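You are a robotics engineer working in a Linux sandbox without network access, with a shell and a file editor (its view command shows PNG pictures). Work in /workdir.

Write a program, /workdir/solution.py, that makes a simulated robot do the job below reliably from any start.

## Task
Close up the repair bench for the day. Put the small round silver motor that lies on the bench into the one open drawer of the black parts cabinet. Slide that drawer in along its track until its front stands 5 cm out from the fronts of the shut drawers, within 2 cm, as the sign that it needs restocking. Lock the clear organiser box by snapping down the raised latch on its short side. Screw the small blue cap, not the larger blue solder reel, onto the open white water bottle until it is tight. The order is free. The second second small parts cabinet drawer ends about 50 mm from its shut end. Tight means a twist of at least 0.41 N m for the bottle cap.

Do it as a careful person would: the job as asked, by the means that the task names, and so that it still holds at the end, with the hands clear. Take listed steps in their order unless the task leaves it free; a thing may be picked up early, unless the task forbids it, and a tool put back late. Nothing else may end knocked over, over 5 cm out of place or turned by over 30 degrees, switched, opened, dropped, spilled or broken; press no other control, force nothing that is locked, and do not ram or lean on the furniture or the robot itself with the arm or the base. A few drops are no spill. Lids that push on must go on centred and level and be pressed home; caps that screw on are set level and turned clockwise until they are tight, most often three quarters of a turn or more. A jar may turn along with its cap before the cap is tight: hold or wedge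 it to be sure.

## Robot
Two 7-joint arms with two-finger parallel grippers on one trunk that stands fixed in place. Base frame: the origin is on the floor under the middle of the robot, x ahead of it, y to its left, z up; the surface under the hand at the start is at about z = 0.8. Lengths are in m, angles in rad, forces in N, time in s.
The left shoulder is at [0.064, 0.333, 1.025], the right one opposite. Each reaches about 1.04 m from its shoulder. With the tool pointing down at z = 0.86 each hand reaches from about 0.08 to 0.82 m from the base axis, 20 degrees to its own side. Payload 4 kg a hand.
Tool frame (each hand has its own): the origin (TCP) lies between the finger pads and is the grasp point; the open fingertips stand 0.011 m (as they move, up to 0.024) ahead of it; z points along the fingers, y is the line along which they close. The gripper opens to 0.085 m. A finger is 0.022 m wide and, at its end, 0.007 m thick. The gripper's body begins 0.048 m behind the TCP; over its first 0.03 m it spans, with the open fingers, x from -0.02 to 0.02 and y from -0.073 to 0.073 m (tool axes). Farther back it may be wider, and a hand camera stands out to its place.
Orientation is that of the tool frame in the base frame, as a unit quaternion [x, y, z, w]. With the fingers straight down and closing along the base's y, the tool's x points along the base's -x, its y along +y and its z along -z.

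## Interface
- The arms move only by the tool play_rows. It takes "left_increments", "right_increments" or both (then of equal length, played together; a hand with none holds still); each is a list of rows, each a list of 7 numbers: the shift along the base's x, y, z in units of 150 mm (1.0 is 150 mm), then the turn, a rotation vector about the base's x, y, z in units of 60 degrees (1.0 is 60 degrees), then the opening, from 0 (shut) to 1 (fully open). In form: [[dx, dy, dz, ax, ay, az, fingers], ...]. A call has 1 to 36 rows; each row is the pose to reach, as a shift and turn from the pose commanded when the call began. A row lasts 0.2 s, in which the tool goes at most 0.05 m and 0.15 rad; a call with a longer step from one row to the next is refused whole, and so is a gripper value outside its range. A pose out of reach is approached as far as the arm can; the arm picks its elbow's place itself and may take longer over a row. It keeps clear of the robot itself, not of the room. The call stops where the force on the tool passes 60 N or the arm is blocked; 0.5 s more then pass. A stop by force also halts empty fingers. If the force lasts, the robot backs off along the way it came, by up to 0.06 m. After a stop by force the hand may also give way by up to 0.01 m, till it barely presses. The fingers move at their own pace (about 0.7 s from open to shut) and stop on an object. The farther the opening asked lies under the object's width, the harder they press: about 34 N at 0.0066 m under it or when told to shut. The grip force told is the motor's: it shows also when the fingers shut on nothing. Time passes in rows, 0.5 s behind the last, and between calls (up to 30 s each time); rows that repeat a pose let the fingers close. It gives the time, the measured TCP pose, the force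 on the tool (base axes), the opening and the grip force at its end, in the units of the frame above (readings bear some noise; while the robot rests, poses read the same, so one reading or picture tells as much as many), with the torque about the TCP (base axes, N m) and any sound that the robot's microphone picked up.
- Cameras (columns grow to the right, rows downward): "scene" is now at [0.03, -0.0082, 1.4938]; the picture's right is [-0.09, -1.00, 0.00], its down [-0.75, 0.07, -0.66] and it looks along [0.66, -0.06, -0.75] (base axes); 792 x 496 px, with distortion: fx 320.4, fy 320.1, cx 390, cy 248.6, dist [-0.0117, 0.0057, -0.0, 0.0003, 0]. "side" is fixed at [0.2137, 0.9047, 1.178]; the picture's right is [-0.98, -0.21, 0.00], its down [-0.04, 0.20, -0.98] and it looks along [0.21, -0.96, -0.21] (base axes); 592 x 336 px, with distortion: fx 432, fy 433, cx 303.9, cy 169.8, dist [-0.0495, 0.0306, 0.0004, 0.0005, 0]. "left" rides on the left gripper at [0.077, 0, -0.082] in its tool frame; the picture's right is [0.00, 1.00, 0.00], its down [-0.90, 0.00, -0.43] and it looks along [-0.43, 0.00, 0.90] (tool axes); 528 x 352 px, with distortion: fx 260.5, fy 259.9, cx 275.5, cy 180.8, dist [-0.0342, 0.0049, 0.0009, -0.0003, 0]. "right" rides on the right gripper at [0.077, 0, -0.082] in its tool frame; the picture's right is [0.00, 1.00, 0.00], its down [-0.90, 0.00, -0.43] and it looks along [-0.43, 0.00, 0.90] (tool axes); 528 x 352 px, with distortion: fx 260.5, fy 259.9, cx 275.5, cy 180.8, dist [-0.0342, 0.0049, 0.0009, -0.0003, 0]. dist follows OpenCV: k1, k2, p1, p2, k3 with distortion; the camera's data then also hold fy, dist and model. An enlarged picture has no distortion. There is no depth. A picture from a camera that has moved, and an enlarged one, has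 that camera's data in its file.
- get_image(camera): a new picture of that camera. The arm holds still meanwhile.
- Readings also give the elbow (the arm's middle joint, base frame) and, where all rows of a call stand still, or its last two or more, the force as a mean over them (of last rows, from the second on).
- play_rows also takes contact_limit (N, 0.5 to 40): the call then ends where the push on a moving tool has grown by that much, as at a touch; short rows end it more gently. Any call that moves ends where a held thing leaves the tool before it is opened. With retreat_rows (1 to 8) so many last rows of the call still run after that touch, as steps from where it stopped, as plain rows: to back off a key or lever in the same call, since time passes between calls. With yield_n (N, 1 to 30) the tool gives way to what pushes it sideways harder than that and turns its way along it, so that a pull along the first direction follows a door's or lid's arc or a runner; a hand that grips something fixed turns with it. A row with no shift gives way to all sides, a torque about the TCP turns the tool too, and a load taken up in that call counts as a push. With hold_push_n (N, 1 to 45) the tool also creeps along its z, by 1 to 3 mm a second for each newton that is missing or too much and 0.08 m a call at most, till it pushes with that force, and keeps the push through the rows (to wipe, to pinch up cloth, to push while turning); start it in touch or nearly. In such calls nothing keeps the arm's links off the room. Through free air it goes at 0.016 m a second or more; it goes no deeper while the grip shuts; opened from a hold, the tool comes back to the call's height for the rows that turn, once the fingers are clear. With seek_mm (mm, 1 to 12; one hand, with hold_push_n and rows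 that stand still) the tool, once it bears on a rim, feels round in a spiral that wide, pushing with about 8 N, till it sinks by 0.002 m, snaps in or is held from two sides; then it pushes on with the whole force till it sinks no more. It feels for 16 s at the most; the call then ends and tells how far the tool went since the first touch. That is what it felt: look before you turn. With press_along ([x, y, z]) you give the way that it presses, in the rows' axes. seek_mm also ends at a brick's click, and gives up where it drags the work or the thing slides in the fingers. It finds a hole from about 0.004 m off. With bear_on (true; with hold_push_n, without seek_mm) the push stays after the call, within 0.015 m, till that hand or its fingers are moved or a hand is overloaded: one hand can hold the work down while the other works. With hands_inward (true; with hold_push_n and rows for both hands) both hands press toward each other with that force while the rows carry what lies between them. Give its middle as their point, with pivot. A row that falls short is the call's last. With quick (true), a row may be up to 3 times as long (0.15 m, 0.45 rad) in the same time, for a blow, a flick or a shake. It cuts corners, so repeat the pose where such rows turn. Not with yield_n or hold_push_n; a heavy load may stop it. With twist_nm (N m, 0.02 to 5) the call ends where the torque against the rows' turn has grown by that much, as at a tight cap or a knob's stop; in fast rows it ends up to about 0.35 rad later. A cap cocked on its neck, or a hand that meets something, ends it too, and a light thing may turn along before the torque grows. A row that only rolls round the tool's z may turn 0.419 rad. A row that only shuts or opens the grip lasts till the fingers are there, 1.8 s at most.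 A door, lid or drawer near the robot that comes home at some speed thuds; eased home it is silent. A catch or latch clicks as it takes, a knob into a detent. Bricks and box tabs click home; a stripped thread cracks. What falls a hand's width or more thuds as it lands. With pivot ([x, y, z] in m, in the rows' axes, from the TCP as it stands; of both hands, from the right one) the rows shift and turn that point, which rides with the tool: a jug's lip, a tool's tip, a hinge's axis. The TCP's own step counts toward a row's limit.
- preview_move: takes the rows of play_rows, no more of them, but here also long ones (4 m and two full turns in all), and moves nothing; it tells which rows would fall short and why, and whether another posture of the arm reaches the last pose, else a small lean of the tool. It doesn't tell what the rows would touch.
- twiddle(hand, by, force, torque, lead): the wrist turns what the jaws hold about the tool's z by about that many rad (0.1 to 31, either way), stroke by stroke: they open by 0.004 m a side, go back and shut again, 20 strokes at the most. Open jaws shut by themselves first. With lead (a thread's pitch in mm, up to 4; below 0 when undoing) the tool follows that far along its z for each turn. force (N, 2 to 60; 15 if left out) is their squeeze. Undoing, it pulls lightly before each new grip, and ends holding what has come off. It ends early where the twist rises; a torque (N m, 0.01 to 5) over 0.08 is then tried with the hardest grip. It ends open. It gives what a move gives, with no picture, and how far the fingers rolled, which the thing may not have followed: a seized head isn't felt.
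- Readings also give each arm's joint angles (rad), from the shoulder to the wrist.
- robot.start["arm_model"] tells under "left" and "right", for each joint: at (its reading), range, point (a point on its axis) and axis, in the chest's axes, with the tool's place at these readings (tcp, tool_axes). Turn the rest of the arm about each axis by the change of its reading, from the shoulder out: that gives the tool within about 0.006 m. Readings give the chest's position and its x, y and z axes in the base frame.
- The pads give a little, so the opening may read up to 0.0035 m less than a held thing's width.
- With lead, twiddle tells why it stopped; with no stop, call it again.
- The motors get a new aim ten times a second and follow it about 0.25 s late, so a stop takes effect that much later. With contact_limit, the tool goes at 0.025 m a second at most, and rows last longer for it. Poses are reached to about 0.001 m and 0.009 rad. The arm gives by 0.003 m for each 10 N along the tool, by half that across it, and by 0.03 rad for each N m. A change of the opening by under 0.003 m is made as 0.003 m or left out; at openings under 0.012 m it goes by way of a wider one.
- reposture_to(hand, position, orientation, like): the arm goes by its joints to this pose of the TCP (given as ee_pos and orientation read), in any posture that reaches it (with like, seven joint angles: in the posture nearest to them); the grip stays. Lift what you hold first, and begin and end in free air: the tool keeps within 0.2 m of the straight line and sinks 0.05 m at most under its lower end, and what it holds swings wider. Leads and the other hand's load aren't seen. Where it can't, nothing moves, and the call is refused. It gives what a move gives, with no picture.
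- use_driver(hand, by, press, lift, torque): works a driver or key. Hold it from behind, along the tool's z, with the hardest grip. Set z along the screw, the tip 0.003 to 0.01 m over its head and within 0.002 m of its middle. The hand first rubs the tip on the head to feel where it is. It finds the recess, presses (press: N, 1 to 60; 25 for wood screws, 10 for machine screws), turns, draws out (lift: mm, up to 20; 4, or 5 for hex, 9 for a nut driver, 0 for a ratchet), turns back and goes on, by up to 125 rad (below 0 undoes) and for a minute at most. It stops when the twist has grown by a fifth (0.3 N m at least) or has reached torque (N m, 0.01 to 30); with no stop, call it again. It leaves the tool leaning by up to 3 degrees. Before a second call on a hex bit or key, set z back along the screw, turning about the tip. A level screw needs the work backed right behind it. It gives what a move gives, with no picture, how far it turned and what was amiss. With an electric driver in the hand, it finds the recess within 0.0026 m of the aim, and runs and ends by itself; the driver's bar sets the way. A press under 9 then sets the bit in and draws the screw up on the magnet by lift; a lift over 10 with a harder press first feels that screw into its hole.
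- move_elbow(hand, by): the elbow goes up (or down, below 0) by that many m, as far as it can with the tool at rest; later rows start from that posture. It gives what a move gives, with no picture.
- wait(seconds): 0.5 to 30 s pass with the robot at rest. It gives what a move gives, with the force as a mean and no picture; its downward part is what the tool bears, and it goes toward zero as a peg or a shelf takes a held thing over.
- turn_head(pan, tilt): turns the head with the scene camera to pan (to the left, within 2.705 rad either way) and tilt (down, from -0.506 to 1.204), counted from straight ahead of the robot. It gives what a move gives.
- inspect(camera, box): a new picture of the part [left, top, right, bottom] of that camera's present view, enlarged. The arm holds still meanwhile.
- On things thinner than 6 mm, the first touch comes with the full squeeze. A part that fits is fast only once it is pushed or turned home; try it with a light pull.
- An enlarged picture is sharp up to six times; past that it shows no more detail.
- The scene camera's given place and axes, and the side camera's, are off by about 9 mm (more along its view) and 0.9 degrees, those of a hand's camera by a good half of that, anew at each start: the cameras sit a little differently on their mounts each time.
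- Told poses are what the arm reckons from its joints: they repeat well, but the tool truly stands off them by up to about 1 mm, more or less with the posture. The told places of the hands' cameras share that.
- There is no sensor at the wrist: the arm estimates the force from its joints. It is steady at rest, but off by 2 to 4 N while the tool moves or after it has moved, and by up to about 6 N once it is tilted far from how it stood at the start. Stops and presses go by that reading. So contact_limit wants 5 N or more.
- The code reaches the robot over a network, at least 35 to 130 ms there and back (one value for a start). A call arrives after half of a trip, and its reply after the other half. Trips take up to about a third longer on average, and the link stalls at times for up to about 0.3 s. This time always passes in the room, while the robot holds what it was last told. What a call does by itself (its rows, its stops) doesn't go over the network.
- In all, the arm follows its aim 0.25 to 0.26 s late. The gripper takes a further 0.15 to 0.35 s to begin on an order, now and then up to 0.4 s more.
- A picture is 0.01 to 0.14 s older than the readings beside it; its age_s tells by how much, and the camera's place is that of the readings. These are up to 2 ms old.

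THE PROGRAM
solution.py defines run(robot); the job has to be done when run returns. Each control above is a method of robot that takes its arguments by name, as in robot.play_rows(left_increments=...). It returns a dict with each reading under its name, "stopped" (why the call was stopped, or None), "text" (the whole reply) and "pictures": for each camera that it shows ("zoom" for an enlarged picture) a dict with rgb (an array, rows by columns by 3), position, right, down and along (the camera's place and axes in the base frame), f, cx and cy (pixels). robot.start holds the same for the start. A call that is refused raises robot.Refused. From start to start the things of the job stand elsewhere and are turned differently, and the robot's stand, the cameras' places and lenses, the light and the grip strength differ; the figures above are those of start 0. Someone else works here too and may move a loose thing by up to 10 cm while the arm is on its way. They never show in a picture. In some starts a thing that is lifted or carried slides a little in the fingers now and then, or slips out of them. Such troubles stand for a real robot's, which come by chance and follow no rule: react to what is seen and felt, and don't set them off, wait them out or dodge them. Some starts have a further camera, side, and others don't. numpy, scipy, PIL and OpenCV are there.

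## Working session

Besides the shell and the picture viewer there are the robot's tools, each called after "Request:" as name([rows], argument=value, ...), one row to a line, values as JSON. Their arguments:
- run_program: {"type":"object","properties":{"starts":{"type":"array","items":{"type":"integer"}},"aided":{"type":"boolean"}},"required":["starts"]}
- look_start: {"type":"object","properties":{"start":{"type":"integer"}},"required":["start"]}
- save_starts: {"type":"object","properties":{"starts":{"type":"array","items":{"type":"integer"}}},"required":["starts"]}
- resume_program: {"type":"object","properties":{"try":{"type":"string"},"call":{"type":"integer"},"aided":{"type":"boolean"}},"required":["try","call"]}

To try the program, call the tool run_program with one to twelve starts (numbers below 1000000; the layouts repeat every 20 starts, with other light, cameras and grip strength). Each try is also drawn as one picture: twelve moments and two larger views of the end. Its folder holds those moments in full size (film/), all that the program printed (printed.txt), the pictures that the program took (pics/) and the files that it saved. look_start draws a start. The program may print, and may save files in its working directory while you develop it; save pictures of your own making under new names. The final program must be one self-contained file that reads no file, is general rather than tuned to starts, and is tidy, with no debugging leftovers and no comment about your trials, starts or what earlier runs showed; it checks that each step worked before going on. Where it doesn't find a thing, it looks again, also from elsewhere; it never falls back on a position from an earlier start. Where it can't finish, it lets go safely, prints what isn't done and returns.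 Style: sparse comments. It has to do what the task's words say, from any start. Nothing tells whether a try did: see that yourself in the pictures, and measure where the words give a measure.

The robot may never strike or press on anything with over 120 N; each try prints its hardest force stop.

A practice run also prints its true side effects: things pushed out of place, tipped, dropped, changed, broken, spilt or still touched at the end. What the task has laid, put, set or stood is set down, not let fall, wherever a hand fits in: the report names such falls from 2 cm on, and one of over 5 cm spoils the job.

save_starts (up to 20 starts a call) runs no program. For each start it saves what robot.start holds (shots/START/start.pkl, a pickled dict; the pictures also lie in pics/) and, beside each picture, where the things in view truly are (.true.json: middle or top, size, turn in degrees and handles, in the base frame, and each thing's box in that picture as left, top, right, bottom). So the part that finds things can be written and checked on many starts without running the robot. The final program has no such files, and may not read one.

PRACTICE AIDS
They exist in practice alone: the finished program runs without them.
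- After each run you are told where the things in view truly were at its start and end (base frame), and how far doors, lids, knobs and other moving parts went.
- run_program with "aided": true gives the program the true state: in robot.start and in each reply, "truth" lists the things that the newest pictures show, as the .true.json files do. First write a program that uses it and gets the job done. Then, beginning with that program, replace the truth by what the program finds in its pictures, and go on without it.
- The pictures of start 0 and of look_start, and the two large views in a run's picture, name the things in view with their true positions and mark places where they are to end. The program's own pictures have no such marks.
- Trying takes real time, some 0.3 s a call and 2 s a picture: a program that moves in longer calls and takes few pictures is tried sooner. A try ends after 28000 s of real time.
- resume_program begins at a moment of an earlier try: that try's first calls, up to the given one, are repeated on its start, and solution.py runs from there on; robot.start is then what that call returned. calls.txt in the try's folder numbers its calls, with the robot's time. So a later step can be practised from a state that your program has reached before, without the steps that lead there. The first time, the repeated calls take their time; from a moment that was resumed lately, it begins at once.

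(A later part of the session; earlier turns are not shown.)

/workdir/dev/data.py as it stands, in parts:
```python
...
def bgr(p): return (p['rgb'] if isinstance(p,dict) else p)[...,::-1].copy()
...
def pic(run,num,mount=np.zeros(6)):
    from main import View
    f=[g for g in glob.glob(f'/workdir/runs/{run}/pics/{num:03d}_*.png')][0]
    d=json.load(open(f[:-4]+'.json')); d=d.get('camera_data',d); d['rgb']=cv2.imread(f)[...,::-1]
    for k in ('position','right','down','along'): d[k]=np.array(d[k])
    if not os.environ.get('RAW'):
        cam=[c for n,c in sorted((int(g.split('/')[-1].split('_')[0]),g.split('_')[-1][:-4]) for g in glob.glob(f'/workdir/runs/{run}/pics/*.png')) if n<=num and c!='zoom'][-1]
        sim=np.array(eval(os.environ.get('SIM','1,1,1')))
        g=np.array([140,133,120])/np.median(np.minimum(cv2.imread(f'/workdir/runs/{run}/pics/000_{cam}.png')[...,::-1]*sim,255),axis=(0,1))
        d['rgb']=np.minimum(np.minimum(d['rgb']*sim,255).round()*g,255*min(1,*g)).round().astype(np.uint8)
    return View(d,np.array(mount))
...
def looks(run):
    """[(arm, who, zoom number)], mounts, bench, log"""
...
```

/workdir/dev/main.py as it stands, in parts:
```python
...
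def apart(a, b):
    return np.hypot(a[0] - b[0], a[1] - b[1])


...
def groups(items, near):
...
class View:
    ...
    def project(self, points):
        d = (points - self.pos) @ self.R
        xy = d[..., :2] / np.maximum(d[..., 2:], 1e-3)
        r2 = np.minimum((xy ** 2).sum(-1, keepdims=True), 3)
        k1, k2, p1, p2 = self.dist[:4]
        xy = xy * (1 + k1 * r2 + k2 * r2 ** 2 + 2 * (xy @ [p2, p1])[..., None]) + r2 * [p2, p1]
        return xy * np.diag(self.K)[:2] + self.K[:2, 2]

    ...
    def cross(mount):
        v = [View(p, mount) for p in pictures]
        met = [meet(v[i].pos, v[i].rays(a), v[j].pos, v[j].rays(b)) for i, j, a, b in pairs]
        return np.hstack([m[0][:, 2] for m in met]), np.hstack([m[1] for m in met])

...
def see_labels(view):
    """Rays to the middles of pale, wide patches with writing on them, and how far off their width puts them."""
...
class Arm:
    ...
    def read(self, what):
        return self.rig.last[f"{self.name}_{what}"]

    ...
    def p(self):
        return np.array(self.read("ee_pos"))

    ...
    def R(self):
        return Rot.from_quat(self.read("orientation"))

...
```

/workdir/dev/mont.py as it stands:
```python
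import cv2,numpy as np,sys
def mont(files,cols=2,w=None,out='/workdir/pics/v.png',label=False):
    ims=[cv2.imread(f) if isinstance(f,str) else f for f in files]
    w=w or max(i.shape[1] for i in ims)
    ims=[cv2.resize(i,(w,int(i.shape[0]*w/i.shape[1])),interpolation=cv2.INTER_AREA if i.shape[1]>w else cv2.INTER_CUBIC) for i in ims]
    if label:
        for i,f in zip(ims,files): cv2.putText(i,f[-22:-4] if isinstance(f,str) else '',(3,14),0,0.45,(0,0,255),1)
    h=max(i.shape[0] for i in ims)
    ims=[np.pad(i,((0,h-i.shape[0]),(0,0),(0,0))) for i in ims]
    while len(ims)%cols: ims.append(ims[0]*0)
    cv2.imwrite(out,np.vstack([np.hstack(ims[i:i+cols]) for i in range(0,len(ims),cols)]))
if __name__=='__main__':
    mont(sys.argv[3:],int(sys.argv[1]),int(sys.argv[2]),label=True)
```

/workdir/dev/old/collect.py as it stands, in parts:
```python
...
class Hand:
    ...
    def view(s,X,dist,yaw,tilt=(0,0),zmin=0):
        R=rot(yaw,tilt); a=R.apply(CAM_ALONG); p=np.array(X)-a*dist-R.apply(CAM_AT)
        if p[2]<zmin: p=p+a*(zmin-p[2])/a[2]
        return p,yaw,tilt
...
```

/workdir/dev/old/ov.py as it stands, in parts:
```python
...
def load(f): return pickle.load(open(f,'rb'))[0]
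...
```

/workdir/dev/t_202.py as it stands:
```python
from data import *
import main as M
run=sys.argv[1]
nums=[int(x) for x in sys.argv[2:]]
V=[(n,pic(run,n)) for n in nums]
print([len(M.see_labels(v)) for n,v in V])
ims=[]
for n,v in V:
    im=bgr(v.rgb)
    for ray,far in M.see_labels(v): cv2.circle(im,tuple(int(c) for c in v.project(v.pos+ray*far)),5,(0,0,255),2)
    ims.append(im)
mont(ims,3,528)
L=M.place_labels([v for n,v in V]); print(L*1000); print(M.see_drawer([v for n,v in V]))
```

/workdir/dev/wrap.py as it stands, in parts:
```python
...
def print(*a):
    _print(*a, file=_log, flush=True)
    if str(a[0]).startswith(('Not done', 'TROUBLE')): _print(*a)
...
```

Request:
run_program(starts=[510,515,517], aided=true)

```text
start 510: the program ran to its end; ended at 3268 s after 1951 calls; force stops 0; side effects: none; picture: runs/044_start510/film.png
truly, at the start (base frame, m): rumble motor middle [0.331, -0.014, 0.81], turned -40.0 degrees; second second small parts cabinet drawer middle [0.785, -0.332, 0.975], slid to 0.1248 (shut 0.0, open 0.125); organiser latch middle [0.597, 0.265, 0.845], turned to 80.0 degrees (shut 0.0, open 80.0); water bottle middle [0.36, 0.169, 0.914], turned -122.0 degrees; bottle cap middle [0.32, -0.09, 0.808], turned -90.0 degrees; circuit board middle [0.53, -0.14, 0.809], turned -90.0 degrees
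truly, at the end (base frame, m): rumble motor middle [0.331, -0.014, 0.81], turned -40.0 degrees; second second small parts cabinet drawer inside top [0.787, -0.332, 0.958], turned -90.0 degrees; second second small parts cabinet drawer middle [0.785, -0.332, 0.975], slid to 0.1248 (shut 0.0, open 0.125); organiser latch middle [0.597, 0.276, 0.833], turned to -0.0 degrees (shut 0.0, open 80.0); water bottle middle [0.36, 0.171, 0.914], turned -126.0 degrees; spray bottle trigger middle [0.615, -0.488, 1.025], turned to -0.0 degrees (shut 0.0, open 20.0); spray bottle middle [0.615, -0.525, 0.935], turned -90.0 degrees; tested stamp middle [0.5, -0.435, 0.838], turned 0.0 degrees; repair ticket middle [0.5, -0.53, 0.8], turned -90.0 degrees; direction pad middle [0.527, 0.502, 0.806], turned -90.0 degrees; compartment divider middle [0.54, 0.457, 0.821], turned -90.0 degrees; flex film bag middle [0.559, 0.432, 0.841], its own corners [[0.534, 0.469, 0.842], [0.538, 0.392, 0.837], [0.577, 0.402, 0.842], [0.586, 0.466, 0.841]], 100% lying open; direction pad middle [0.544, 0.476, 0.806], turned -65.0 degrees; flex film bag middle [0.566, 0.423, 0.84], its own corners [[0.531, 0.474, 0.841], [0.534, 0.377, 0.835], [0.598, 0.374, 0.841], [0.602, 0.467, 0.837]], 100% lying open; organiser lid middle [0.587, 0.397, 0.849], turned to -0.0 degrees (shut 0.0, open 185.0); bottle cap middle [0.36, 0.171, 1.024], turned 124.0 degrees
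truly, parts that move: second second small parts cabinet drawer slides from 0 (shut) to 125 (open) mm: 124.8 at the start, 124.8 to 124.8 on the way, 124.8 at the end; organiser latch turns from 0 (shut) to 80 (open) degrees: 80 at the start, -0 to 80 on the way, -0 at the end; spray bottle trigger turns from 0 (shut) to 20 (open) degrees: -0 at the start, -0 to -0 on the way, -0 at the end; organiser lid turns from 0 (shut) to 185 (open) degrees: -0 at the start, -0 to -0 on the way, -0 at the end; top left small parts cabinet drawer slides from 0 (shut) to 125 (open) mm: 0 at the start, 0 to 0 on the way, 0 at the end; top second small parts cabinet drawer slides from 0 (shut) to 125 (open) mm: 0 at the start, 0 to 0 on the way, 0 at the end
TROUBLE(sim) [226. 222. 196.]
TROUBLE the open drawer was not found ['store_motor:947', 'find_drawer:912']
TROUBLE the open drawer was not found ['store_motor:947', 'find_drawer:912']
TROUBLE the open drawer was not found ['store_motor:947', 'find_drawer:912']
TROUBLE the open drawer was not found ['store_motor:947', 'find_drawer:912']
TROUBLE the open drawer was not found ['store_motor:947', 'find_drawer:912']
TROUBLE the open drawer was not found ['store_motor:947', 'find_drawer:912']
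Not done: putting the motor into the drawer (the open drawer was not found).
TROUBLE the open drawer was not found ['set_drawer:969', 'find_drawer:912']
TROUBLE the open drawer was not found ['set_drawer:969', 'find_drawer:912']
TROUBLE the open drawer was not found ['set_drawer:969', 'find_drawer:912']
TROUBLE the open drawer was not found ['set_drawer:969', 'find_drawer:912']
TROUBLE the open drawer was not found ['set_drawer:969', 'find_drawer:912']
TROUBLE the open drawer was not found ['set_drawer:969', 'find_drawer:912']
Not done: setting the drawer 5 cm out (the open drawer was not found).

start 515: the program ran to its end; ended at 3252 s after 1987 calls; force stops 0; side effects: none; picture: runs/044_start515/film.png
truly, at the start (base frame, m): rumble motor middle [0.382, -0.306, 0.81], turned -31.0 degrees; second second small parts cabinet drawer inside top [0.837, -0.282, 0.958], turned -90.0 degrees; second second small parts cabinet drawer middle [0.835, -0.282, 0.975], slid to 0.1248 (shut 0.0, open 0.125); organiser latch middle [0.647, 0.315, 0.845], turned to 80.0 degrees (shut 0.0, open 80.0); water bottle middle [0.389, 0.325, 0.914], turned 97.0 degrees; bottle cap middle [0.37, -0.04, 0.808], turned -90.0 degrees
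truly, at the end (base frame, m): rumble motor middle [0.382, -0.306, 0.81], turned -31.0 degrees; second second small parts cabinet drawer inside top [0.837, -0.282, 0.958], turned -90.0 degrees; second second small parts cabinet drawer middle [0.835, -0.282, 0.975], slid to 0.1248 (shut 0.0, open 0.125); organiser latch middle [0.647, 0.326, 0.833], turned to -0.0 degrees (shut 0.0, open 80.0); water bottle middle [0.388, 0.325, 0.914], turned 97.0 degrees; bottle cap middle [0.388, 0.325, 1.024], turned 149.0 degrees; spray bottle trigger middle [0.665, -0.438, 1.025], turned to -0.0 degrees (shut 0.0, open 20.0); compartment divider middle [0.59, 0.507, 0.821], turned -90.0 degrees; direction pad middle [0.577, 0.552, 0.806], turned -90.0 degrees; flex film bag middle [0.609, 0.482, 0.841], its own corners [[0.584, 0.519, 0.842], [0.588, 0.442, 0.837], [0.627, 0.452, 0.842], [0.636, 0.516, 0.841]], 100% lying open; repair ticket middle [0.55, -0.48, 0.8], turned -90.0 degrees; spray bottle middle [0.665, -0.475, 0.935], turned -90.0 degrees; flex film bag middle [0.616, 0.473, 0.84], its own corners [[0.581, 0.524, 0.841], [0.584, 0.427, 0.835], [0.648, 0.424, 0.841], [0.652, 0.517, 0.837]], 100% lying open; direction pad middle [0.594, 0.526, 0.806], turned -65.0 degrees; tested stamp middle [0.55, -0.385, 0.838], turned 0.0 degrees; organiser lid middle [0.637, 0.447, 0.849], turned to -0.0 degrees (shut 0.0, open 185.0)
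truly, parts that move: second second small parts cabinet drawer slides from 0 (shut) to 125 (open) mm: 124.8 at the start, 124.8 to 124.8 on the way, 124.8 at the end; organiser latch turns from 0 (shut) to 80 (open) degrees: 80 at the start, -0 to 80 on the way, -0 at the end; spray bottle trigger turns from 0 (shut) to 20 (open) degrees: -0 at the start, -0 to -0 on the way, -0 at the end; organiser lid turns from 0 (shut) to 185 (open) degrees: -0 at the start, -0 to -0 on the way, -0 at the end; top left small parts cabinet drawer slides from 0 (shut) to 125 (open) mm: 0 at the start, 0 to 0 on the way, 0 at the end; top second small parts cabinet drawer slides from 0 (shut) to 125 (open) mm: 0 at the start, 0 to 0 on the way, 0 at the end; top third small parts cabinet drawer slides from 0 (shut) to 125 (open) mm: 0 at the start, 0 to 0 on the way, 0 at the end
TROUBLE(sim) [226. 222. 196.]
TROUBLE the bottle's neck was not found ['get_ready:830', 'locate:756']
TROUBLE the open drawer was not found ['store_motor:947', 'find_drawer:912']
TROUBLE the open drawer was not found ['store_motor:947', 'find_drawer:912']
TROUBLE the open drawer was not found ['store_motor:947', 'find_drawer:912']
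TROUBLE the open drawer was not found ['store_motor:947', 'find_drawer:912']
TROUBLE the open drawer was not found ['store_motor:947', 'find_drawer:912']
TROUBLE the open drawer was not found ['store_motor:947', 'find_drawer:912']
Not done: putting the motor into the drawer (the open drawer was not found).
TROUBLE the open drawer was not found ['set_drawer:969', 'find_drawer:912']
TROUBLE the open drawer was not found ['set_drawer:969', 'find_drawer:912']
TROUBLE the open drawer was not found ['set_drawer:969', 'find_drawer:912']
TROUBLE the open drawer was not found ['set_drawer:969', 'find_drawer:912']
TROUBLE the open drawer was not found ['set_drawer:969', 'find_drawer:912']
TROUBLE the open drawer was not found ['set_drawer:969', 'find_drawer:912']
Not done: setting the drawer 5 cm out (the open drawer was not found).
TROUBLE the bottle's neck was not found ['cap_bottle:1185', 'start_cap:1112', 'centre_on_neck:1097', 'locate:756']
TROUBLE the bottle's neck was not found ['cap_bottle:1185', 'start_cap:1112', 'centre_on_neck:1097', 'locate:756']
TROUBLE the bottle's neck was not found ['cap_bottle:1185', 'start_cap:1112', 'centre_on_neck:1097', 'locate:756']

start 517: the program ran to its end; ended at 4364 s after 2120 calls; force stops 0; side effects: none; picture: runs/044_start517/film.png
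truly, at the start (base frame, m): rumble motor middle [0.224, -0.063, 0.81], turned 157.0 degrees; second second small parts cabinet drawer inside top [0.737, -0.332, 0.958], turned -90.0 degrees; second second small parts cabinet drawer middle [0.735, -0.332, 0.975], slid to 0.1248 (shut 0.0, open 0.125); organiser latch middle [0.547, 0.265, 0.845], turned to 80.0 degrees (shut 0.0, open 80.0); water bottle middle [0.342, 0.012, 0.914], turned 156.0 degrees; bottle cap middle [0.27, -0.09, 0.808], turned -90.0 degrees; spray bottle trigger middle [0.565, -0.488, 1.025], turned to -0.0 degrees (shut 0.0, open 20.0); circuit board middle [0.48, -0.14, 0.809], turned -90.0 degrees; rear cover middle [0.48, -0.28, 0.808], turned -101.0 degrees
truly, at the end (base frame, m): rumble motor middle [0.224, -0.063, 0.81], turned 157.0 degrees; second second small parts cabinet drawer middle [0.808, -0.332, 0.975], slid to 0.0522 (shut 0.0, open 0.125); organiser latch middle [0.547, 0.276, 0.833], turned to -0.0 degrees (shut 0.0, open 80.0); water bottle middle [0.341, 0.012, 0.914], turned 154.0 degrees; spray bottle trigger middle [0.565, -0.488, 1.025], turned to -0.0 degrees (shut 0.0, open 20.0); spray bottle middle [0.565, -0.525, 0.935], turned -90.0 degrees; tested stamp middle [0.45, -0.435, 0.838], turned 0.0 degrees; repair ticket middle [0.45, -0.53, 0.8], turned -90.0 degrees; direction pad middle [0.477, 0.502, 0.806], turned -90.0 degrees; compartment divider middle [0.49, 0.457, 0.821], turned -90.0 degrees; flex film bag middle [0.509, 0.432, 0.841], its own corners [[0.484, 0.469, 0.842], [0.488, 0.392, 0.837], [0.527, 0.402, 0.842], [0.536, 0.466, 0.841]], 100% lying open; flex film bag middle [0.516, 0.423, 0.84], its own corners [[0.481, 0.474, 0.841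], [0.484, 0.377, 0.835], [0.548, 0.374, 0.841], [0.552, 0.467, 0.837]], 100% lying open; direction pad middle [0.494, 0.476, 0.806], turned -65.0 degrees; organiser lid middle [0.537, 0.397, 0.849], turned to -0.0 degrees (shut 0.0, open 185.0); battery cover middle [0.534, 0.449, 0.805], turned -91.0 degrees; battery pack middle [0.552, 0.46, 0.805], turned -89.0 degrees
truly, parts that move: second second small parts cabinet drawer slides from 0 (shut) to 125 (open) mm: 124.8 at the start, 52.2 to 124.8 on the way, 52.2 at the end; organiser latch turns from 0 (shut) to 80 (open) degrees: 80 at the start, -0 to 80 on the way, -0 at the end; spray bottle trigger turns from 0 (shut) to 20 (open) degrees: -0 at the start, -0 to -0 on the way, -0 at the end; organiser lid turns from 0 (shut) to 185 (open) degrees: -0 at the start, -0 to -0 on the way, -0 at the end; top left small parts cabinet drawer slides from 0 (shut) to 125 (open) mm: 0 at the start, 0 to 0 on the way, 0 at the end; top second small parts cabinet drawer slides from 0 (shut) to 125 (open) mm: 0 at the start, 0 to 0 on the way, 0 at the end; second left small parts cabinet drawer slides from 0 (shut) to 125 (open) mm: 0 at the start, 0 to 0 on the way, 0 at the end; top third small parts cabinet drawer slides from 0 (shut) to 125 (open) mm: 0 at the start, 0 to 0 on the way, 0 at the end
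TROUBLE(sim) [226. 222. 196.]
TROUBLE the open drawer was not found ['store_motor:947', 'find_drawer:912']
TROUBLE the open drawer was not found ['store_motor:947', 'find_drawer:912']
TROUBLE the open drawer was not found ['store_motor:947', 'find_drawer:912']
TROUBLE the open drawer was not found ['store_motor:947', 'find_drawer:912']
TROUBLE the open drawer was not found ['store_motor:947', 'find_drawer:912']
TROUBLE the open drawer was not found ['store_motor:947', 'find_drawer:912']
Not done: putting the motor into the drawer (the open drawer was not found).
TROUBLE the open drawer was not found ['set_drawer:969', 'find_drawer:912']
TROUBLE the open drawer was not found ['set_drawer:969', 'find_drawer:912']
TROUBLE the open drawer was not found ['set_drawer:969', 'find_drawer:912']
```

```bash
cd /workdir/dev; python - <<'E'
from data import *
for r in ('044_start510','044_start515','044_start517'):
    print(r,[np.median(cv2.imread(f'/workdir/runs/{r}/pics/000_{c}.png')[...,::-1],axis=(0,1)) for c in ('left','right')])
    print(' '.join(p.split('/')[-1][:-4] for p in sorted(glob.glob(f'/workdir/runs/{r}/pics/*.png'),key=lambda p:int(p.split('/')[-1].split('_')[0]))[24:60]))
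    print(len(glob.glob(f'/workdir/runs/{r}/pics/*.png')))
for k in (536,530,17): 
    im=cv2.imread(f'/workdir/shots/{k}/pics/000_scene.png')[...,::-1]; print(k,np.median(im,axis=(0,1)),np.median(im[300:380,150:300],axis=(0,1)), np.histogram(im[...,1],[200,210,220,230,240,250,254,256])[0])
for k in (516,556,576,596): 
    im=cv2.imread(f'/workdir/shots/{k}/pics/000_scene.png')[...,::-1]; print(k,np.median(im,axis=(0,1)),np.median(im[300:380,150:300],axis=(0,1)))
E
grep -E "see_cabinet|spot" ../runs/044_start510/log.txt | head -20 | cut -c1-120;  grep -E "spot motor" ../runs/044_start517/log.txt | head -12 | cut -c1-120; grep -E "spot bottle" ../runs/044_start515/log.txt | head -8 | cut -c1-120
```

```text
044_start510 [array([151., 138., 124.]), array([153., 143., 132.])]
064_left 065_zoom 074_left 075_zoom 081_left 082_zoom 099_left 100_zoom 104_left 105_zoom 108_left 109_zoom 117_right 118_zoom 121_right 122_zoom 126_right 127_zoom 130_right 131_zoom 135_right 136_zoom 139_right 140_zoom 143_right 144_zoom 148_right 149_zoom 152_right 153_zoom 157_right 158_zoom 161_right 162_zoom 165_right 166_zoom
1037
044_start515 [array([148., 148., 140.]), array([145., 139., 128.])]
064_left 065_zoom 069_left 070_zoom 071_zoom 072_zoom 073_zoom 077_left 078_zoom 081_left 082_zoom 084_zoom 085_zoom 086_zoom 090_left 091_zoom 092_zoom 093_zoom 094_zoom 098_left 099_zoom 100_zoom 101_zoom 102_zoom 106_left 107_zoom 108_zoom 109_zoom 110_zoom 119_left 122_left 126_left 129_left 133_left 139_right 143_right
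1091
044_start517 [array([141., 127., 110.]), array([137., 128., 114.])]
064_left 065_zoom 074_left 075_zoom 081_left 082_zoom 092_left 093_zoom 097_left 098_zoom 101_left 102_zoom 110_right 111_zoom 114_right 115_zoom 119_right 120_zoom 123_right 124_zoom 128_right 129_zoom 132_right 133_zoom 137_right 138_zoom 142_right 143_zoom 146_right 147_zoom 151_right 152_zoom 155_right 156_zoom 159_right 160_zoom
1100
536 [230. 221. 193.] [229. 212. 181.] [ 20608  30615  32415  17823  17748  26541 106465]
530 [208. 205. 196.] [233. 222. 208.] [24001 37489 23004 22520 18048 17517 66335]
17 [169. 181. 183.] [148. 149. 145.] [18141 13003 11030 12408 14311 10441 46618]
516 [153. 146. 133.] [145. 136. 119.]
556 [140. 139. 130.] [154. 150. 137.]
576 [137. 129. 121.] [128. 118. 107.]
596 [139. 131. 121.] [127. 118. 108.]
   spot bottle's neck 0.19 [0.3416 0.1704 1.011 ] yaw 0.0
   spot bottle's neck 0.20 [0.3604 0.1676 1.011 ] yaw 0.0
   spot bottle's neck 0.12 [0.3608 0.168  1.011 ] yaw 0.0
   spot organiser box 0.42 [0.56   0.396  0.8455] yaw 1.58
   spot bottle's neck 0.04 [0.5548 0.4604 1.011 ] yaw 0.0 NO
   spot organiser box 0.37 [0.586  0.4    0.8455] yaw 1.58
   spot organiser box 0.42 [0.56   0.396  0.8455] yaw 1.58
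   spot bottle's neck 0.06 [0.5548 0.4604 1.011 ] yaw 0.0 NO
   spot organiser box 0.42 [0.586  0.4    0.8455] yaw 1.58
   see_cabinet [ 0.7886 -0.3587  1.012 ]
   see_cabinet [ 0.7886 -0.3584  1.0119]
   see_cabinet None
   see_cabinet None
   see_cabinet None
   see_cabinet None
   see_cabinet None
   see_cabinet [ 0.7886 -0.3584  1.0119]
   see_cabinet [ 0.7883 -0.4019  0.9487]
   see_cabinet None
   see_cabinet None
   spot bottle's neck 0.22 [0.3884 0.33   1.0123] yaw 0.0
   spot bottle's neck 0.09 [0.3868 0.3236 1.0123] yaw 0.0 NO
   spot bottle's neck 0.08 [0.3872 0.324  1.0123] yaw 0.0 NO
   spot bottle's neck 0.04 [ 0.5132 -0.4116  1.0123] yaw 0.0 NO
   spot bottle's neck 0.07 [0.4964 0.0312 1.0123] yaw 0.0
   spot bottle's neck 0.03 [ 0.5404 -0.0016  1.0123] yaw 0.0 NO
   spot bottle's neck 0.00 [ 0.5372 -0.0024  1.0123] yaw 0.0 NO
   spot bottle's neck 0.04 [ 0.4988 -0.0144  1.0123] yaw 0.0 NO
```

```bash
cd /workdir/dev; python - <<'E'
s=open('data.py').read()
s=s.replace("""        sim=np.array(eval(os.environ.get('SIM','1,1,1')))
""","""        m0=np.median(cv2.imread(f'/workdir/runs/{run}/pics/000_{cam}.png')[...,::-1],axis=(0,1))
        sim=np.array(eval(os.environ['SIM']))/m0 if os.environ.get('SIM') else np.ones(3)
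""")
open('data.py','w').write(s)
E
SIM=226,222,196 timeout 200 python t_202.py 044_start510 118 122 127 131 136 140
```

```text
[8, 8, 4, 8, 4, 6]
[[ 836.28 -524.83  850.65]
 [ 837.22 -232.17  997.99]
 [ 836.52 -526.08  922.95]
 [ 834.91 -427.25  925.93]
 [ 837.09 -231.92  925.25]
 [ 835.21 -526.23  997.92]
 [ 835.72 -427.79  997.62]
 [ 834.26 -428.23  854.66]]
None
```

View /workdir/pics/v.png

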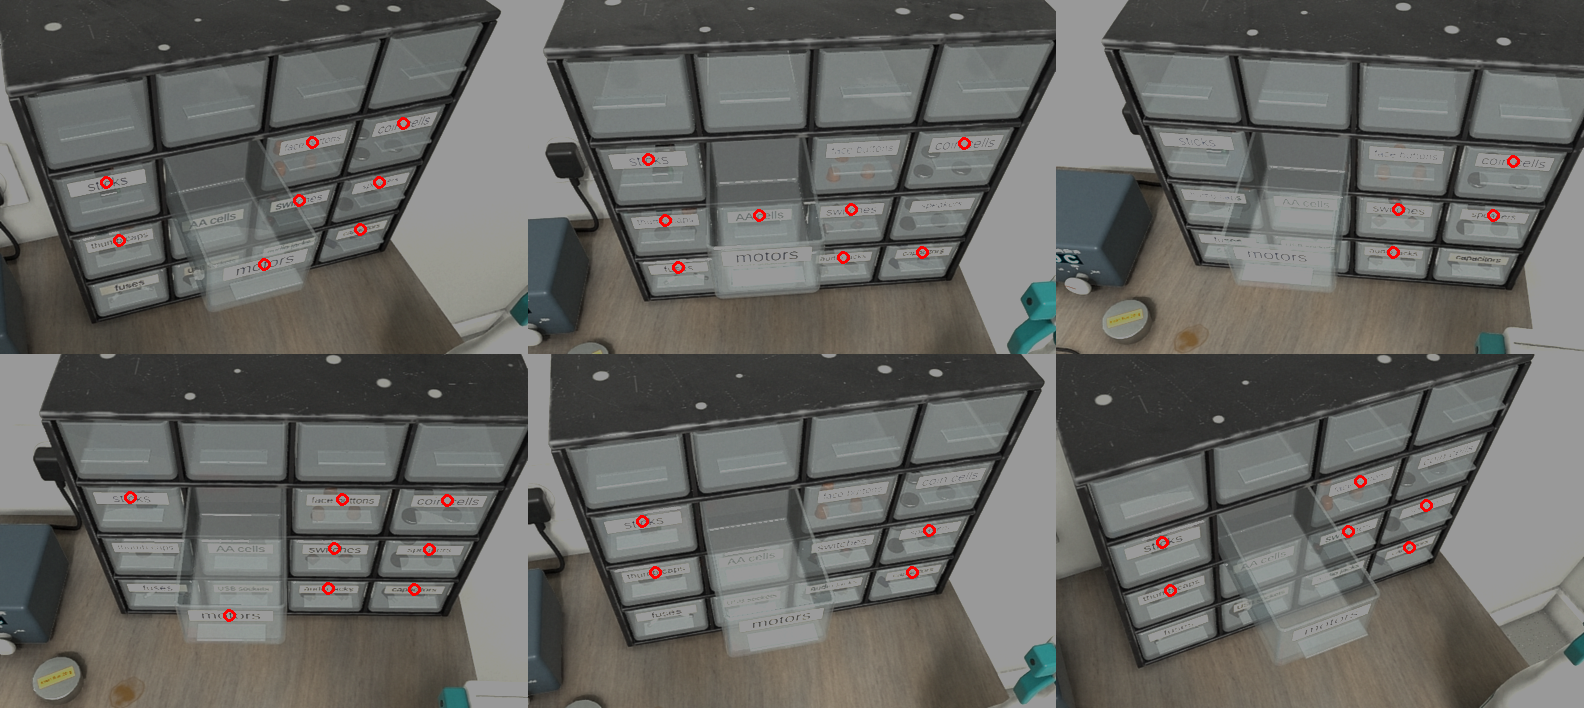

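```bash
cd /workdir/dev; nproc; cat > t_lab6.py <<'E'
# per-view recall of the open drawer's label and the others, and false labels, for detector variants
from data import *
import main as M, pickle, itertools
from multiprocessing import Pool
cv2.setNumThreads(1)
S=[s for s in pickle.load(open('sets.pkl','rb')) if s[4] and s[1]=='fine' and s[0][:3]>='032']
S=S[::2]
def labels(view,chan,step,need,inkf,burnt,low=80):
    rgb=view.rgb
    grey=cv2.cvtColor(rgb,cv2.COLOR_RGB2GRAY) if chan=='g' else np.ascontiguousarray(rgb[...,0])
    found=[]; top=int(grey.max())
    for level in range(min(240,top-1), low, -step):
        mask = (grey > level).astype(np.uint8)
        for contour in cv2.findContours(mask, cv2.RETR_CCOMP, cv2.CHAIN_APPROX_SIMPLE)[0]:
            short, long = sorted(cv2.minAreaRect(contour)[1])
            if 25 < long and 3.2 * short < long < 14 * short and cv2.contourArea(contour) > 0.72 * long * short:
                inside = cv2.fillConvexPoly(np.zeros_like(mask), cv2.convexHull(contour), 1) > 0
                ink, paper = np.percentile(grey[inside], [5, 80])
                if 0.45 < mask[inside].mean() < 0.95 and ink < (burnt if paper>=top else inkf) * paper:
                    pixels = np.argwhere(inside)[:, ::-1]
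                    found.append((*pixels.mean(axis=0), np.sqrt(12 * np.linalg.eigvalsh(np.cov(pixels.T))[1])))
    return [np.median(g,axis=0) for g in M.groups(found, lambda a, b: M.apart(a, b) < 5) if len(g)>=need]
VAR=eval(sys.argv[1])
def one(s):
    run,kind,ns,mount,line=s
    nums=[float(x) for x in re.findall(r'-?\d+\.\d*(?:e-?\d+)?',line)]
    lab,inw,out=np.array(nums[:3]),np.array(nums[3:6]),nums[-1]
    left=np.cross(M.UP,inw)
    shut=[lab+inw*out+left*0.0985*i-M.UP*0.0735*j for i in (1,0,-1,-2) for j in (0,1,2) if (i,j)!=(0,0)]
    res=np.zeros((len(VAR),4))
    for n in ns[:3]:
        v=pic(run,n,mount); P=v.project(np.array([lab]+shut))
        for k,var in enumerate(VAR):
            L=labels(v,*var); res[k,3]+=1
            for l in L:
                d=np.linalg.norm(P-l[:2],axis=1)
                res[k,0 if d[0]<3 else 1 if d.min()<6 else 2]+=1
    return res
for sim in sys.argv[2:]:
    os.environ['SIM']=sim if sim!='-' else ''
    with Pool(4) as P: R=sum(P.map(one,S))
    print(sim,int(R[0,3]))
    for var,r in zip(VAR,R): print('   ',var,'open %.2f shut %.1f false %.2f'%tuple(r[:3]/r[3]))
E
timeout 100 python mk_sets.py >/dev/null; timeout 470 python t_lab6.py "[('g',5,3,.78,.78),('r',5,3,.78,.78),('r',3,3,.78,.78),('r',3,3,.78,.88),('r',2,3,.78,.88),('r',2,2,.78,.88)]" - 226,222,196
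```

```text
2
```

```bash
cd /workdir/dev; pkill -f t_lab6; python - <<'E'
import pickle,time
from data import *
import main as M
S=[s for s in pickle.load(open('sets.pkl','rb')) if s[4] and s[1]=='fine' and s[0][:3]>='032']
print(len(S))
t=time.time(); v=pic(S[0][0],S[0][2][0],S[0][3]); print(time.time()-t); t=time.time(); M.see_labels(v); print(time.time()-t)
E
uptime; ps aux --sort=-%cpu | head -5 | cut -c1-150
```

```text
102
0.20373010635375977
0.732471227645874
 03:41:18 up 11:21,  0 users,  load average: 3.40, 3.18, 1.74
USER       PID %CPU %MEM    VSZ   RSS TTY      STAT START   TIME COMMAND
root      7126  0.8  0.0      0     0 ?        I    Dec25   2:30 [kdamond.0]
root         1  0.4  0.2  62444 11932 ?        S<Ll Dec25   3:04 /process_api --firecracker-init --addr 0.0.0.0:2024 --max-ws-buffer-size 32768 --bloc
root        42  0.1  0.0      0     0 ?        SN   Dec25   0:42 [khugepaged]
```

```bash
cd /workdir/dev; cat > mk_cand.py <<'E'
from data import *
import main as M, pickle
from multiprocessing import Pool
cv2.setNumThreads(1)
S=[s for s in pickle.load(open('sets.pkl','rb')) if s[4] and s[1]=='fine' and s[0][:3]>='032' and s[0][:3]!='044']
S=S[::3]
def cands(grey):
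    found=[]; top=int(grey.max())
    for level in range(min(240,top-1), 70, -1):
        mask = (grey > level).astype(np.uint8)
        for contour in cv2.findContours(mask, cv2.RETR_CCOMP, cv2.CHAIN_APPROX_SIMPLE)[0]:
            if len(contour)<8: continue
            short, long = sorted(cv2.minAreaRect(contour)[1])
            if 25 < long and 3.2 * short < long < 14 * short and cv2.contourArea(contour) > 0.66 * long * short:
                x,y,w,h=cv2.boundingRect(contour)
                inside = cv2.fillConvexPoly(np.zeros((h,w),np.uint8), cv2.convexHull(contour)-[x,y], 1) > 0
                g=grey[y:y+h,x:x+w][inside]
                ink, paper = np.percentile(g, [5, 80])
                pixels = np.argwhere(inside)[:, ::-1]+[x,y]
                found.append((*pixels.mean(axis=0),level,top,ink,paper,(g>level).mean(),cv2.contourArea(contour)/long/short))
    return np.array(found).reshape(-1,8)
def one(s):
    run,kind,ns,mount,line=s
    nums=[float(x) for x in re.findall(r'-?\d+\.\d*(?:e-?\d+)?',line.replace('float64',''))]
    lab,inw,out=np.array(nums[:3]),np.array(nums[3:6]),nums[-1]
    left=np.cross(M.UP,inw)
    shut=[lab+inw*out+left*0.0985*i-M.UP*0.0735*j for i in (1,0,-1,-2) for j in (0,1,2) if (i,j)!=(0,0)]
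    R=[]
    for n in ns[:3]:
        v=pic(run,n,mount); P=v.project(np.array([lab]+shut))
        R.append((run,n,P,dict(g=cands(cv2.cvtColor(v.rgb,cv2.COLOR_RGB2GRAY)),r=cands(np.ascontiguousarray(v.rgb[...,0])))))
    return R
for name,sim in (('over','226,222,196'),('norm',''),('red','190,128,99')):
    os.environ['SIM']=sim
    with Pool(2) as P: R=sum(P.map(one,S),[])
    pickle.dump(R,open(f'cand_{name}.pkl','wb')); print(name,len(R),flush=True)
E
cat > t_lab6.py <<'E'
from data import *
import main as M, pickle
VAR=eval(sys.argv[1])
for name in sys.argv[2:]:
    R=pickle.load(open(f'cand_{name}.pkl','rb')); print(name,len(R))
    for var in VAR:
        chan,step,need,inkf,burnt,rect,fill=var; r=np.zeros(3); err=[]
        for run,n,P,C in R:
            c=C[chan]; u,v,level,top,ink,paper,fl,rc=c.T
            ok=((np.minimum(240,top-1)-level)%step==0)&(level>80)&(rc>rect)&(fl>.45)&(fl<fill)&(ink<np.where(paper>=top,burnt,inkf)*paper)
            for g in M.groups(list(c[ok]),lambda a,b:M.apart(a,b)<5):
                if len(g)>=need:
                    d=np.linalg.norm(P-np.median(g,axis=0)[:2],axis=1); r[0 if d[0]<3 else 1 if d.min()<6 else 2]+=1
                    if d[0]<3: err.append(d[0])
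        print('   ',var,'open %.2f shut %.1f false %.2f'%tuple(r/len(R)),'err %.2f'%np.mean(err))
E
time timeout 560 python mk_cand.py
```

```text
over 102
norm 102
real	9m20.035s
user	11m42.906s
sys	0m5.943s
```

```bash
cd /workdir/dev; timeout 400 python t_lab6.py "[('g',5,3,.78,.78,.72,.95),('r',5,3,.78,.78,.72,.95),('r',3,3,.78,.78,.72,.95),('r',3,3,.78,.88,.72,.95),('r',3,3,.78,.92,.72,.95),('r',3,3,.78,.92,.72,.98),('r',3,2,.78,.92,.72,.98),('r',2,3,.78,.92,.72,.98),('g',2,3,.78,.92,.72,.98),('r',3,3,.85,.85,.72,.97),('r',3,3,.9,.9,.72,.97)]" over norm
```

```text
over 102
    ('g', 5, 3, 0.78, 0.78, 0.72, 0.95) open 0.34 shut 4.3 false 0.23 err 0.54
    ('r', 5, 3, 0.78, 0.78, 0.72, 0.95) open 0.39 shut 4.5 false 0.16 err 0.59
    ('r', 3, 3, 0.78, 0.78, 0.72, 0.95) open 0.42 shut 5.5 false 0.37 err 0.58
    ('r', 3, 3, 0.78, 0.88, 0.72, 0.95) open 0.51 shut 8.2 false 0.77 err 0.55
    ('r', 3, 3, 0.78, 0.92, 0.72, 0.95) open 0.54 shut 8.5 false 1.04 err 0.59
    ('r', 3, 3, 0.78, 0.92, 0.72, 0.98) open 0.55 shut 8.5 false 1.04 err 0.59
    ('r', 3, 2, 0.78, 0.92, 0.72, 0.98) open 0.63 shut 8.8 false 1.39 err 0.62
    ('r', 2, 3, 0.78, 0.92, 0.72, 0.98) open 0.60 shut 8.7 false 1.32 err 0.63
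    ('g', 2, 3, 0.78, 0.92, 0.72, 0.98) open 0.53 shut 8.5 false 0.89 err 0.54
    ('r', 3, 3, 0.85, 0.85, 0.72, 0.97) open 0.49 shut 7.8 false 0.79 err 0.56
    ('r', 3, 3, 0.9, 0.9, 0.72, 0.97) open 0.51 shut 8.5 false 1.91 err 0.55
norm 102
    ('g', 5, 3, 0.78, 0.78, 0.72, 0.95) open 0.98 shut 8.7 false 1.21 err 0.51
    ('r', 5, 3, 0.78, 0.78, 0.72, 0.95) open 0.99 shut 8.7 false 1.29 err 0.54
    ('r', 3, 3, 0.78, 0.78, 0.72, 0.95) open 0.99 shut 9.0 false 2.08 err 0.53
    ('r', 3, 3, 0.78, 0.88, 0.72, 0.95) open 0.99 shut 9.0 false 2.08 err 0.53
    ('r', 3, 3, 0.78, 0.92, 0.72, 0.95) open 0.99 shut 9.0 false 2.08 err 0.53
    ('r', 3, 3, 0.78, 0.92, 0.72, 0.98) open 0.99 shut 9.0 false 2.08 err 0.53
    ('r', 3, 2, 0.78, 0.92, 0.72, 0.98) open 0.99 shut 9.2 false 2.61 err 0.53
    ('r', 2, 3, 0.78, 0.92, 0.72, 0.98) open 0.99 shut 9.1 false 2.46 err 0.53
    ('g', 2, 3, 0.78, 0.92, 0.72, 0.98) open 0.99 shut 9.0 false 2.35 err 0.52
    ('r', 3, 3, 0.85, 0.85, 0.72, 0.97) open 0.99 shut 9.0 false 2.26 err 0.53
    ('r', 3, 3, 0.9, 0.9, 0.72, 0.97) open 0.99 shut 9.0 false 3.28 err 0.53
```

```bash
cd /workdir/dev; python - <<'E'
s=open('t_replay.py').read()
s=s.replace("if m and m[1] not in seen:","if m and m[1] not in seen and who in ('locate','pick_motor') and l in lines[:2]:")
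open('t_replay.py','w').write(s)
E
time timeout 560 python t_replay.py '043*' 226,222,196 190,128,99
```

```text
226,222,196
202 bottle:0.07,0.09 organi:0.23,0.28 latch:0.82/1.0,0.81/0.7 motor:0.63 motorF:0.64 circle:0.1,0.1,0.7,0.7,0.7,0.7 cap:1.00 capped:0.28
500 bottle:0.03,0.03 organi:0.29,0.23 latch:0.79/1.0,0.83/0.5 motor:0.69,0.65 motorF:0.48,0.66 circle:0.2,0.3,NO,0.4,0.2,0.2 cap:0.00!4 capped:0.28
531 bottle:0.02,0.02 organi:0.03!10,0.03!12 latch:NO,NO motor:0.74 motorF:0.61 circle:0.2,0.2,NO,0.6,0.6,0.5 cap:0.00!5 capped:0.14
533 bottle:0.17,0.10 organi:0.36,0.39 latch:0.83/1.6,0.88/0.5 motor:0.08!37 motorF:0.04!4 circle:0.1,0.1,0.6,0.7,0.6,0.6 cap:1.00 capped:0.54
536 bottle:0.06,0.06 organi:0.16!3,0.31!3 latch:0.82/0.7,0.87/0.0 motor:0.60 motorF:0.61 circle:0.1,0.1,1.2,1.2,1.3,1.2 cap:1.00 capped:0.46
538 bottle:0.15,0.22 organi:0.35,0.45 latch:0.85/1.6,0.86/0.7 motor:0.00!87 motorF:0.04 circle:0.0,0.1,1.3,1.3,1.3,1.3 cap:1.00 capped:0.84
551 bottle:0.18,0.23 organi:0.42,0.43 latch:0.86/0.0,0.88/0.0 motor:0.71 motorF:0.48 circle:0.1,0.1,0.4,0.3,0.4,0.5 cap:0.98 capped:0.53
569 bottle:0.06,0.06 organi:0.28,0.31 latch:0.82/1.1,0.88/0.7 motor:0.74,0.07!60 motorF:0.82,0.82 circle:0.0,0.1,0.5,0.6,0.4,0.5 cap:0.97 capped:0.28
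573 bottle:0.12,0.20 organi:0.43,0.46 latch:0.87/0.5,0.87/0.5 motor:0.52 motorF:0.10 circle:0.1,0.0,0.8,0.8,0.8,0.9 cap:1.00 capped:0.88
583 bottle:0.10,0.06 organi:0.29,0.33 latch:0.81/1.5,0.81/0.7 motor:0.60 motorF:0.37 circle:0.1,0.1,NO,0.6,0.5,0.4 cap:0.96 capped:0.37
190,128,99
202 bottle:0.37,0.43 organi:0.39,0.43 latch:0.86/0.5,0.87/0.0 motor:0.62 motorF:0.66 circle:0.0,0.1,0.8,0.7,0.7,0.8 cap:1.00 capped:0.99
500 bottle:0.21,0.22 organi:0.33,0.35 latch:0.84/0.5,0.83/0.5 motor:0.73,0.70 motorF:0.66,0.67 circle:0.1,0.1,0.3,0.3,0.2,0.2 cap:1.00 capped:0.98
531 bottle:0.27,0.23 organi:0.44,0.46 latch:0.83/1.6,0.88/0.5 motor:0.76 motorF:0.62 circle:0.1,0.1,0.5,0.6,0.6,0.5 cap:1.00 capped:0.81
533 bottle:0.46,0.43 organi:0.37,0.38 latch:0.90/0.0,0.90/0.0 motor:0.47 motorF:0.16 circle:0.1,0.1,0.6,0.7,0.6,0.6 cap:1.00 capped:0.94
536 bottle:0.30,0.30 organi:0.42,0.45 latch:0.86/0.5,0.87/0.0 motor:0.70 motorF:0.70 circle:0.0,0.1,1.2,1.2,1.3,1.2 cap:1.00 capped:0.91
538 bottle:0.27,0.29 organi:0.45,0.46 latch:0.87/0.5,0.86/0.0 motor:0.42 motorF:0.67 circle:0.1,0.1,1.3,1.3,1.2,1.2 cap:1.00 capped:0.93
551 bottle:0.41,0.57 organi:0.42,0.44 latch:0.86/0.0,0.89/0.0 motor:0.75 motorF:0.59 circle:0.0,0.0,0.5,0.4,0.4,0.5 cap:1.00 capped:0.98
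569 bottle:0.28,0.32 organi:0.42,0.43 latch:0.87/0.5,0.90/0.0 motor:0.79,0.66 motorF:0.82,0.82 circle:0.1,0.1,0.5,0.6,0.4,0.5 cap:1.00 capped:0.84
573 bottle:0.43,0.54 organi:0.38,0.41 latch:0.88/0.0,0.88/0.0 motor:0.58 motorF:0.19 circle:0.1,0.0,0.8,0.8,0.9,0.8 cap:1.00 capped:0.99
583 bottle:0.42,0.38 organi:0.40,0.39 latch:0.90/0.5,0.91/0.0 motor:0.69 motorF:0.44 circle:0.0,0.1,0.5,0.6,0.5,0.5 cap:1.00 capped:0.96
real	3m20.684s
user	6m1.960s
sys	0m9.125s
```

```bash
cd /workdir/dev; cat > t_ov.py <<'E'
from data import *
import main as M
ims=[]
for run in sys.argv[1:]:
    L,mounts,bench,log=looks(run)
    at=np.array(re.search(r"locate t=[\d.]+\n   spot bottle's neck [\d.]+ \[(.*?)\]",log)[1].split(),float)
    n=L[0][2]
    for sim in ('','226,222,196'):
        os.environ['SIM']=sim
        v=pic(run,n,mounts['left']); u=v.project(at).astype(int)
        ims.append(bgr(v.rgb[max(0,u[1]-70):u[1]+70,max(0,u[0]-70):u[0]+70]))
mont(ims,6,260)
E
timeout 200 python t_ov.py 043_start202 043_start500 043_start536 043_start531 043_start569 043_start583
```

```text
(no output)
```

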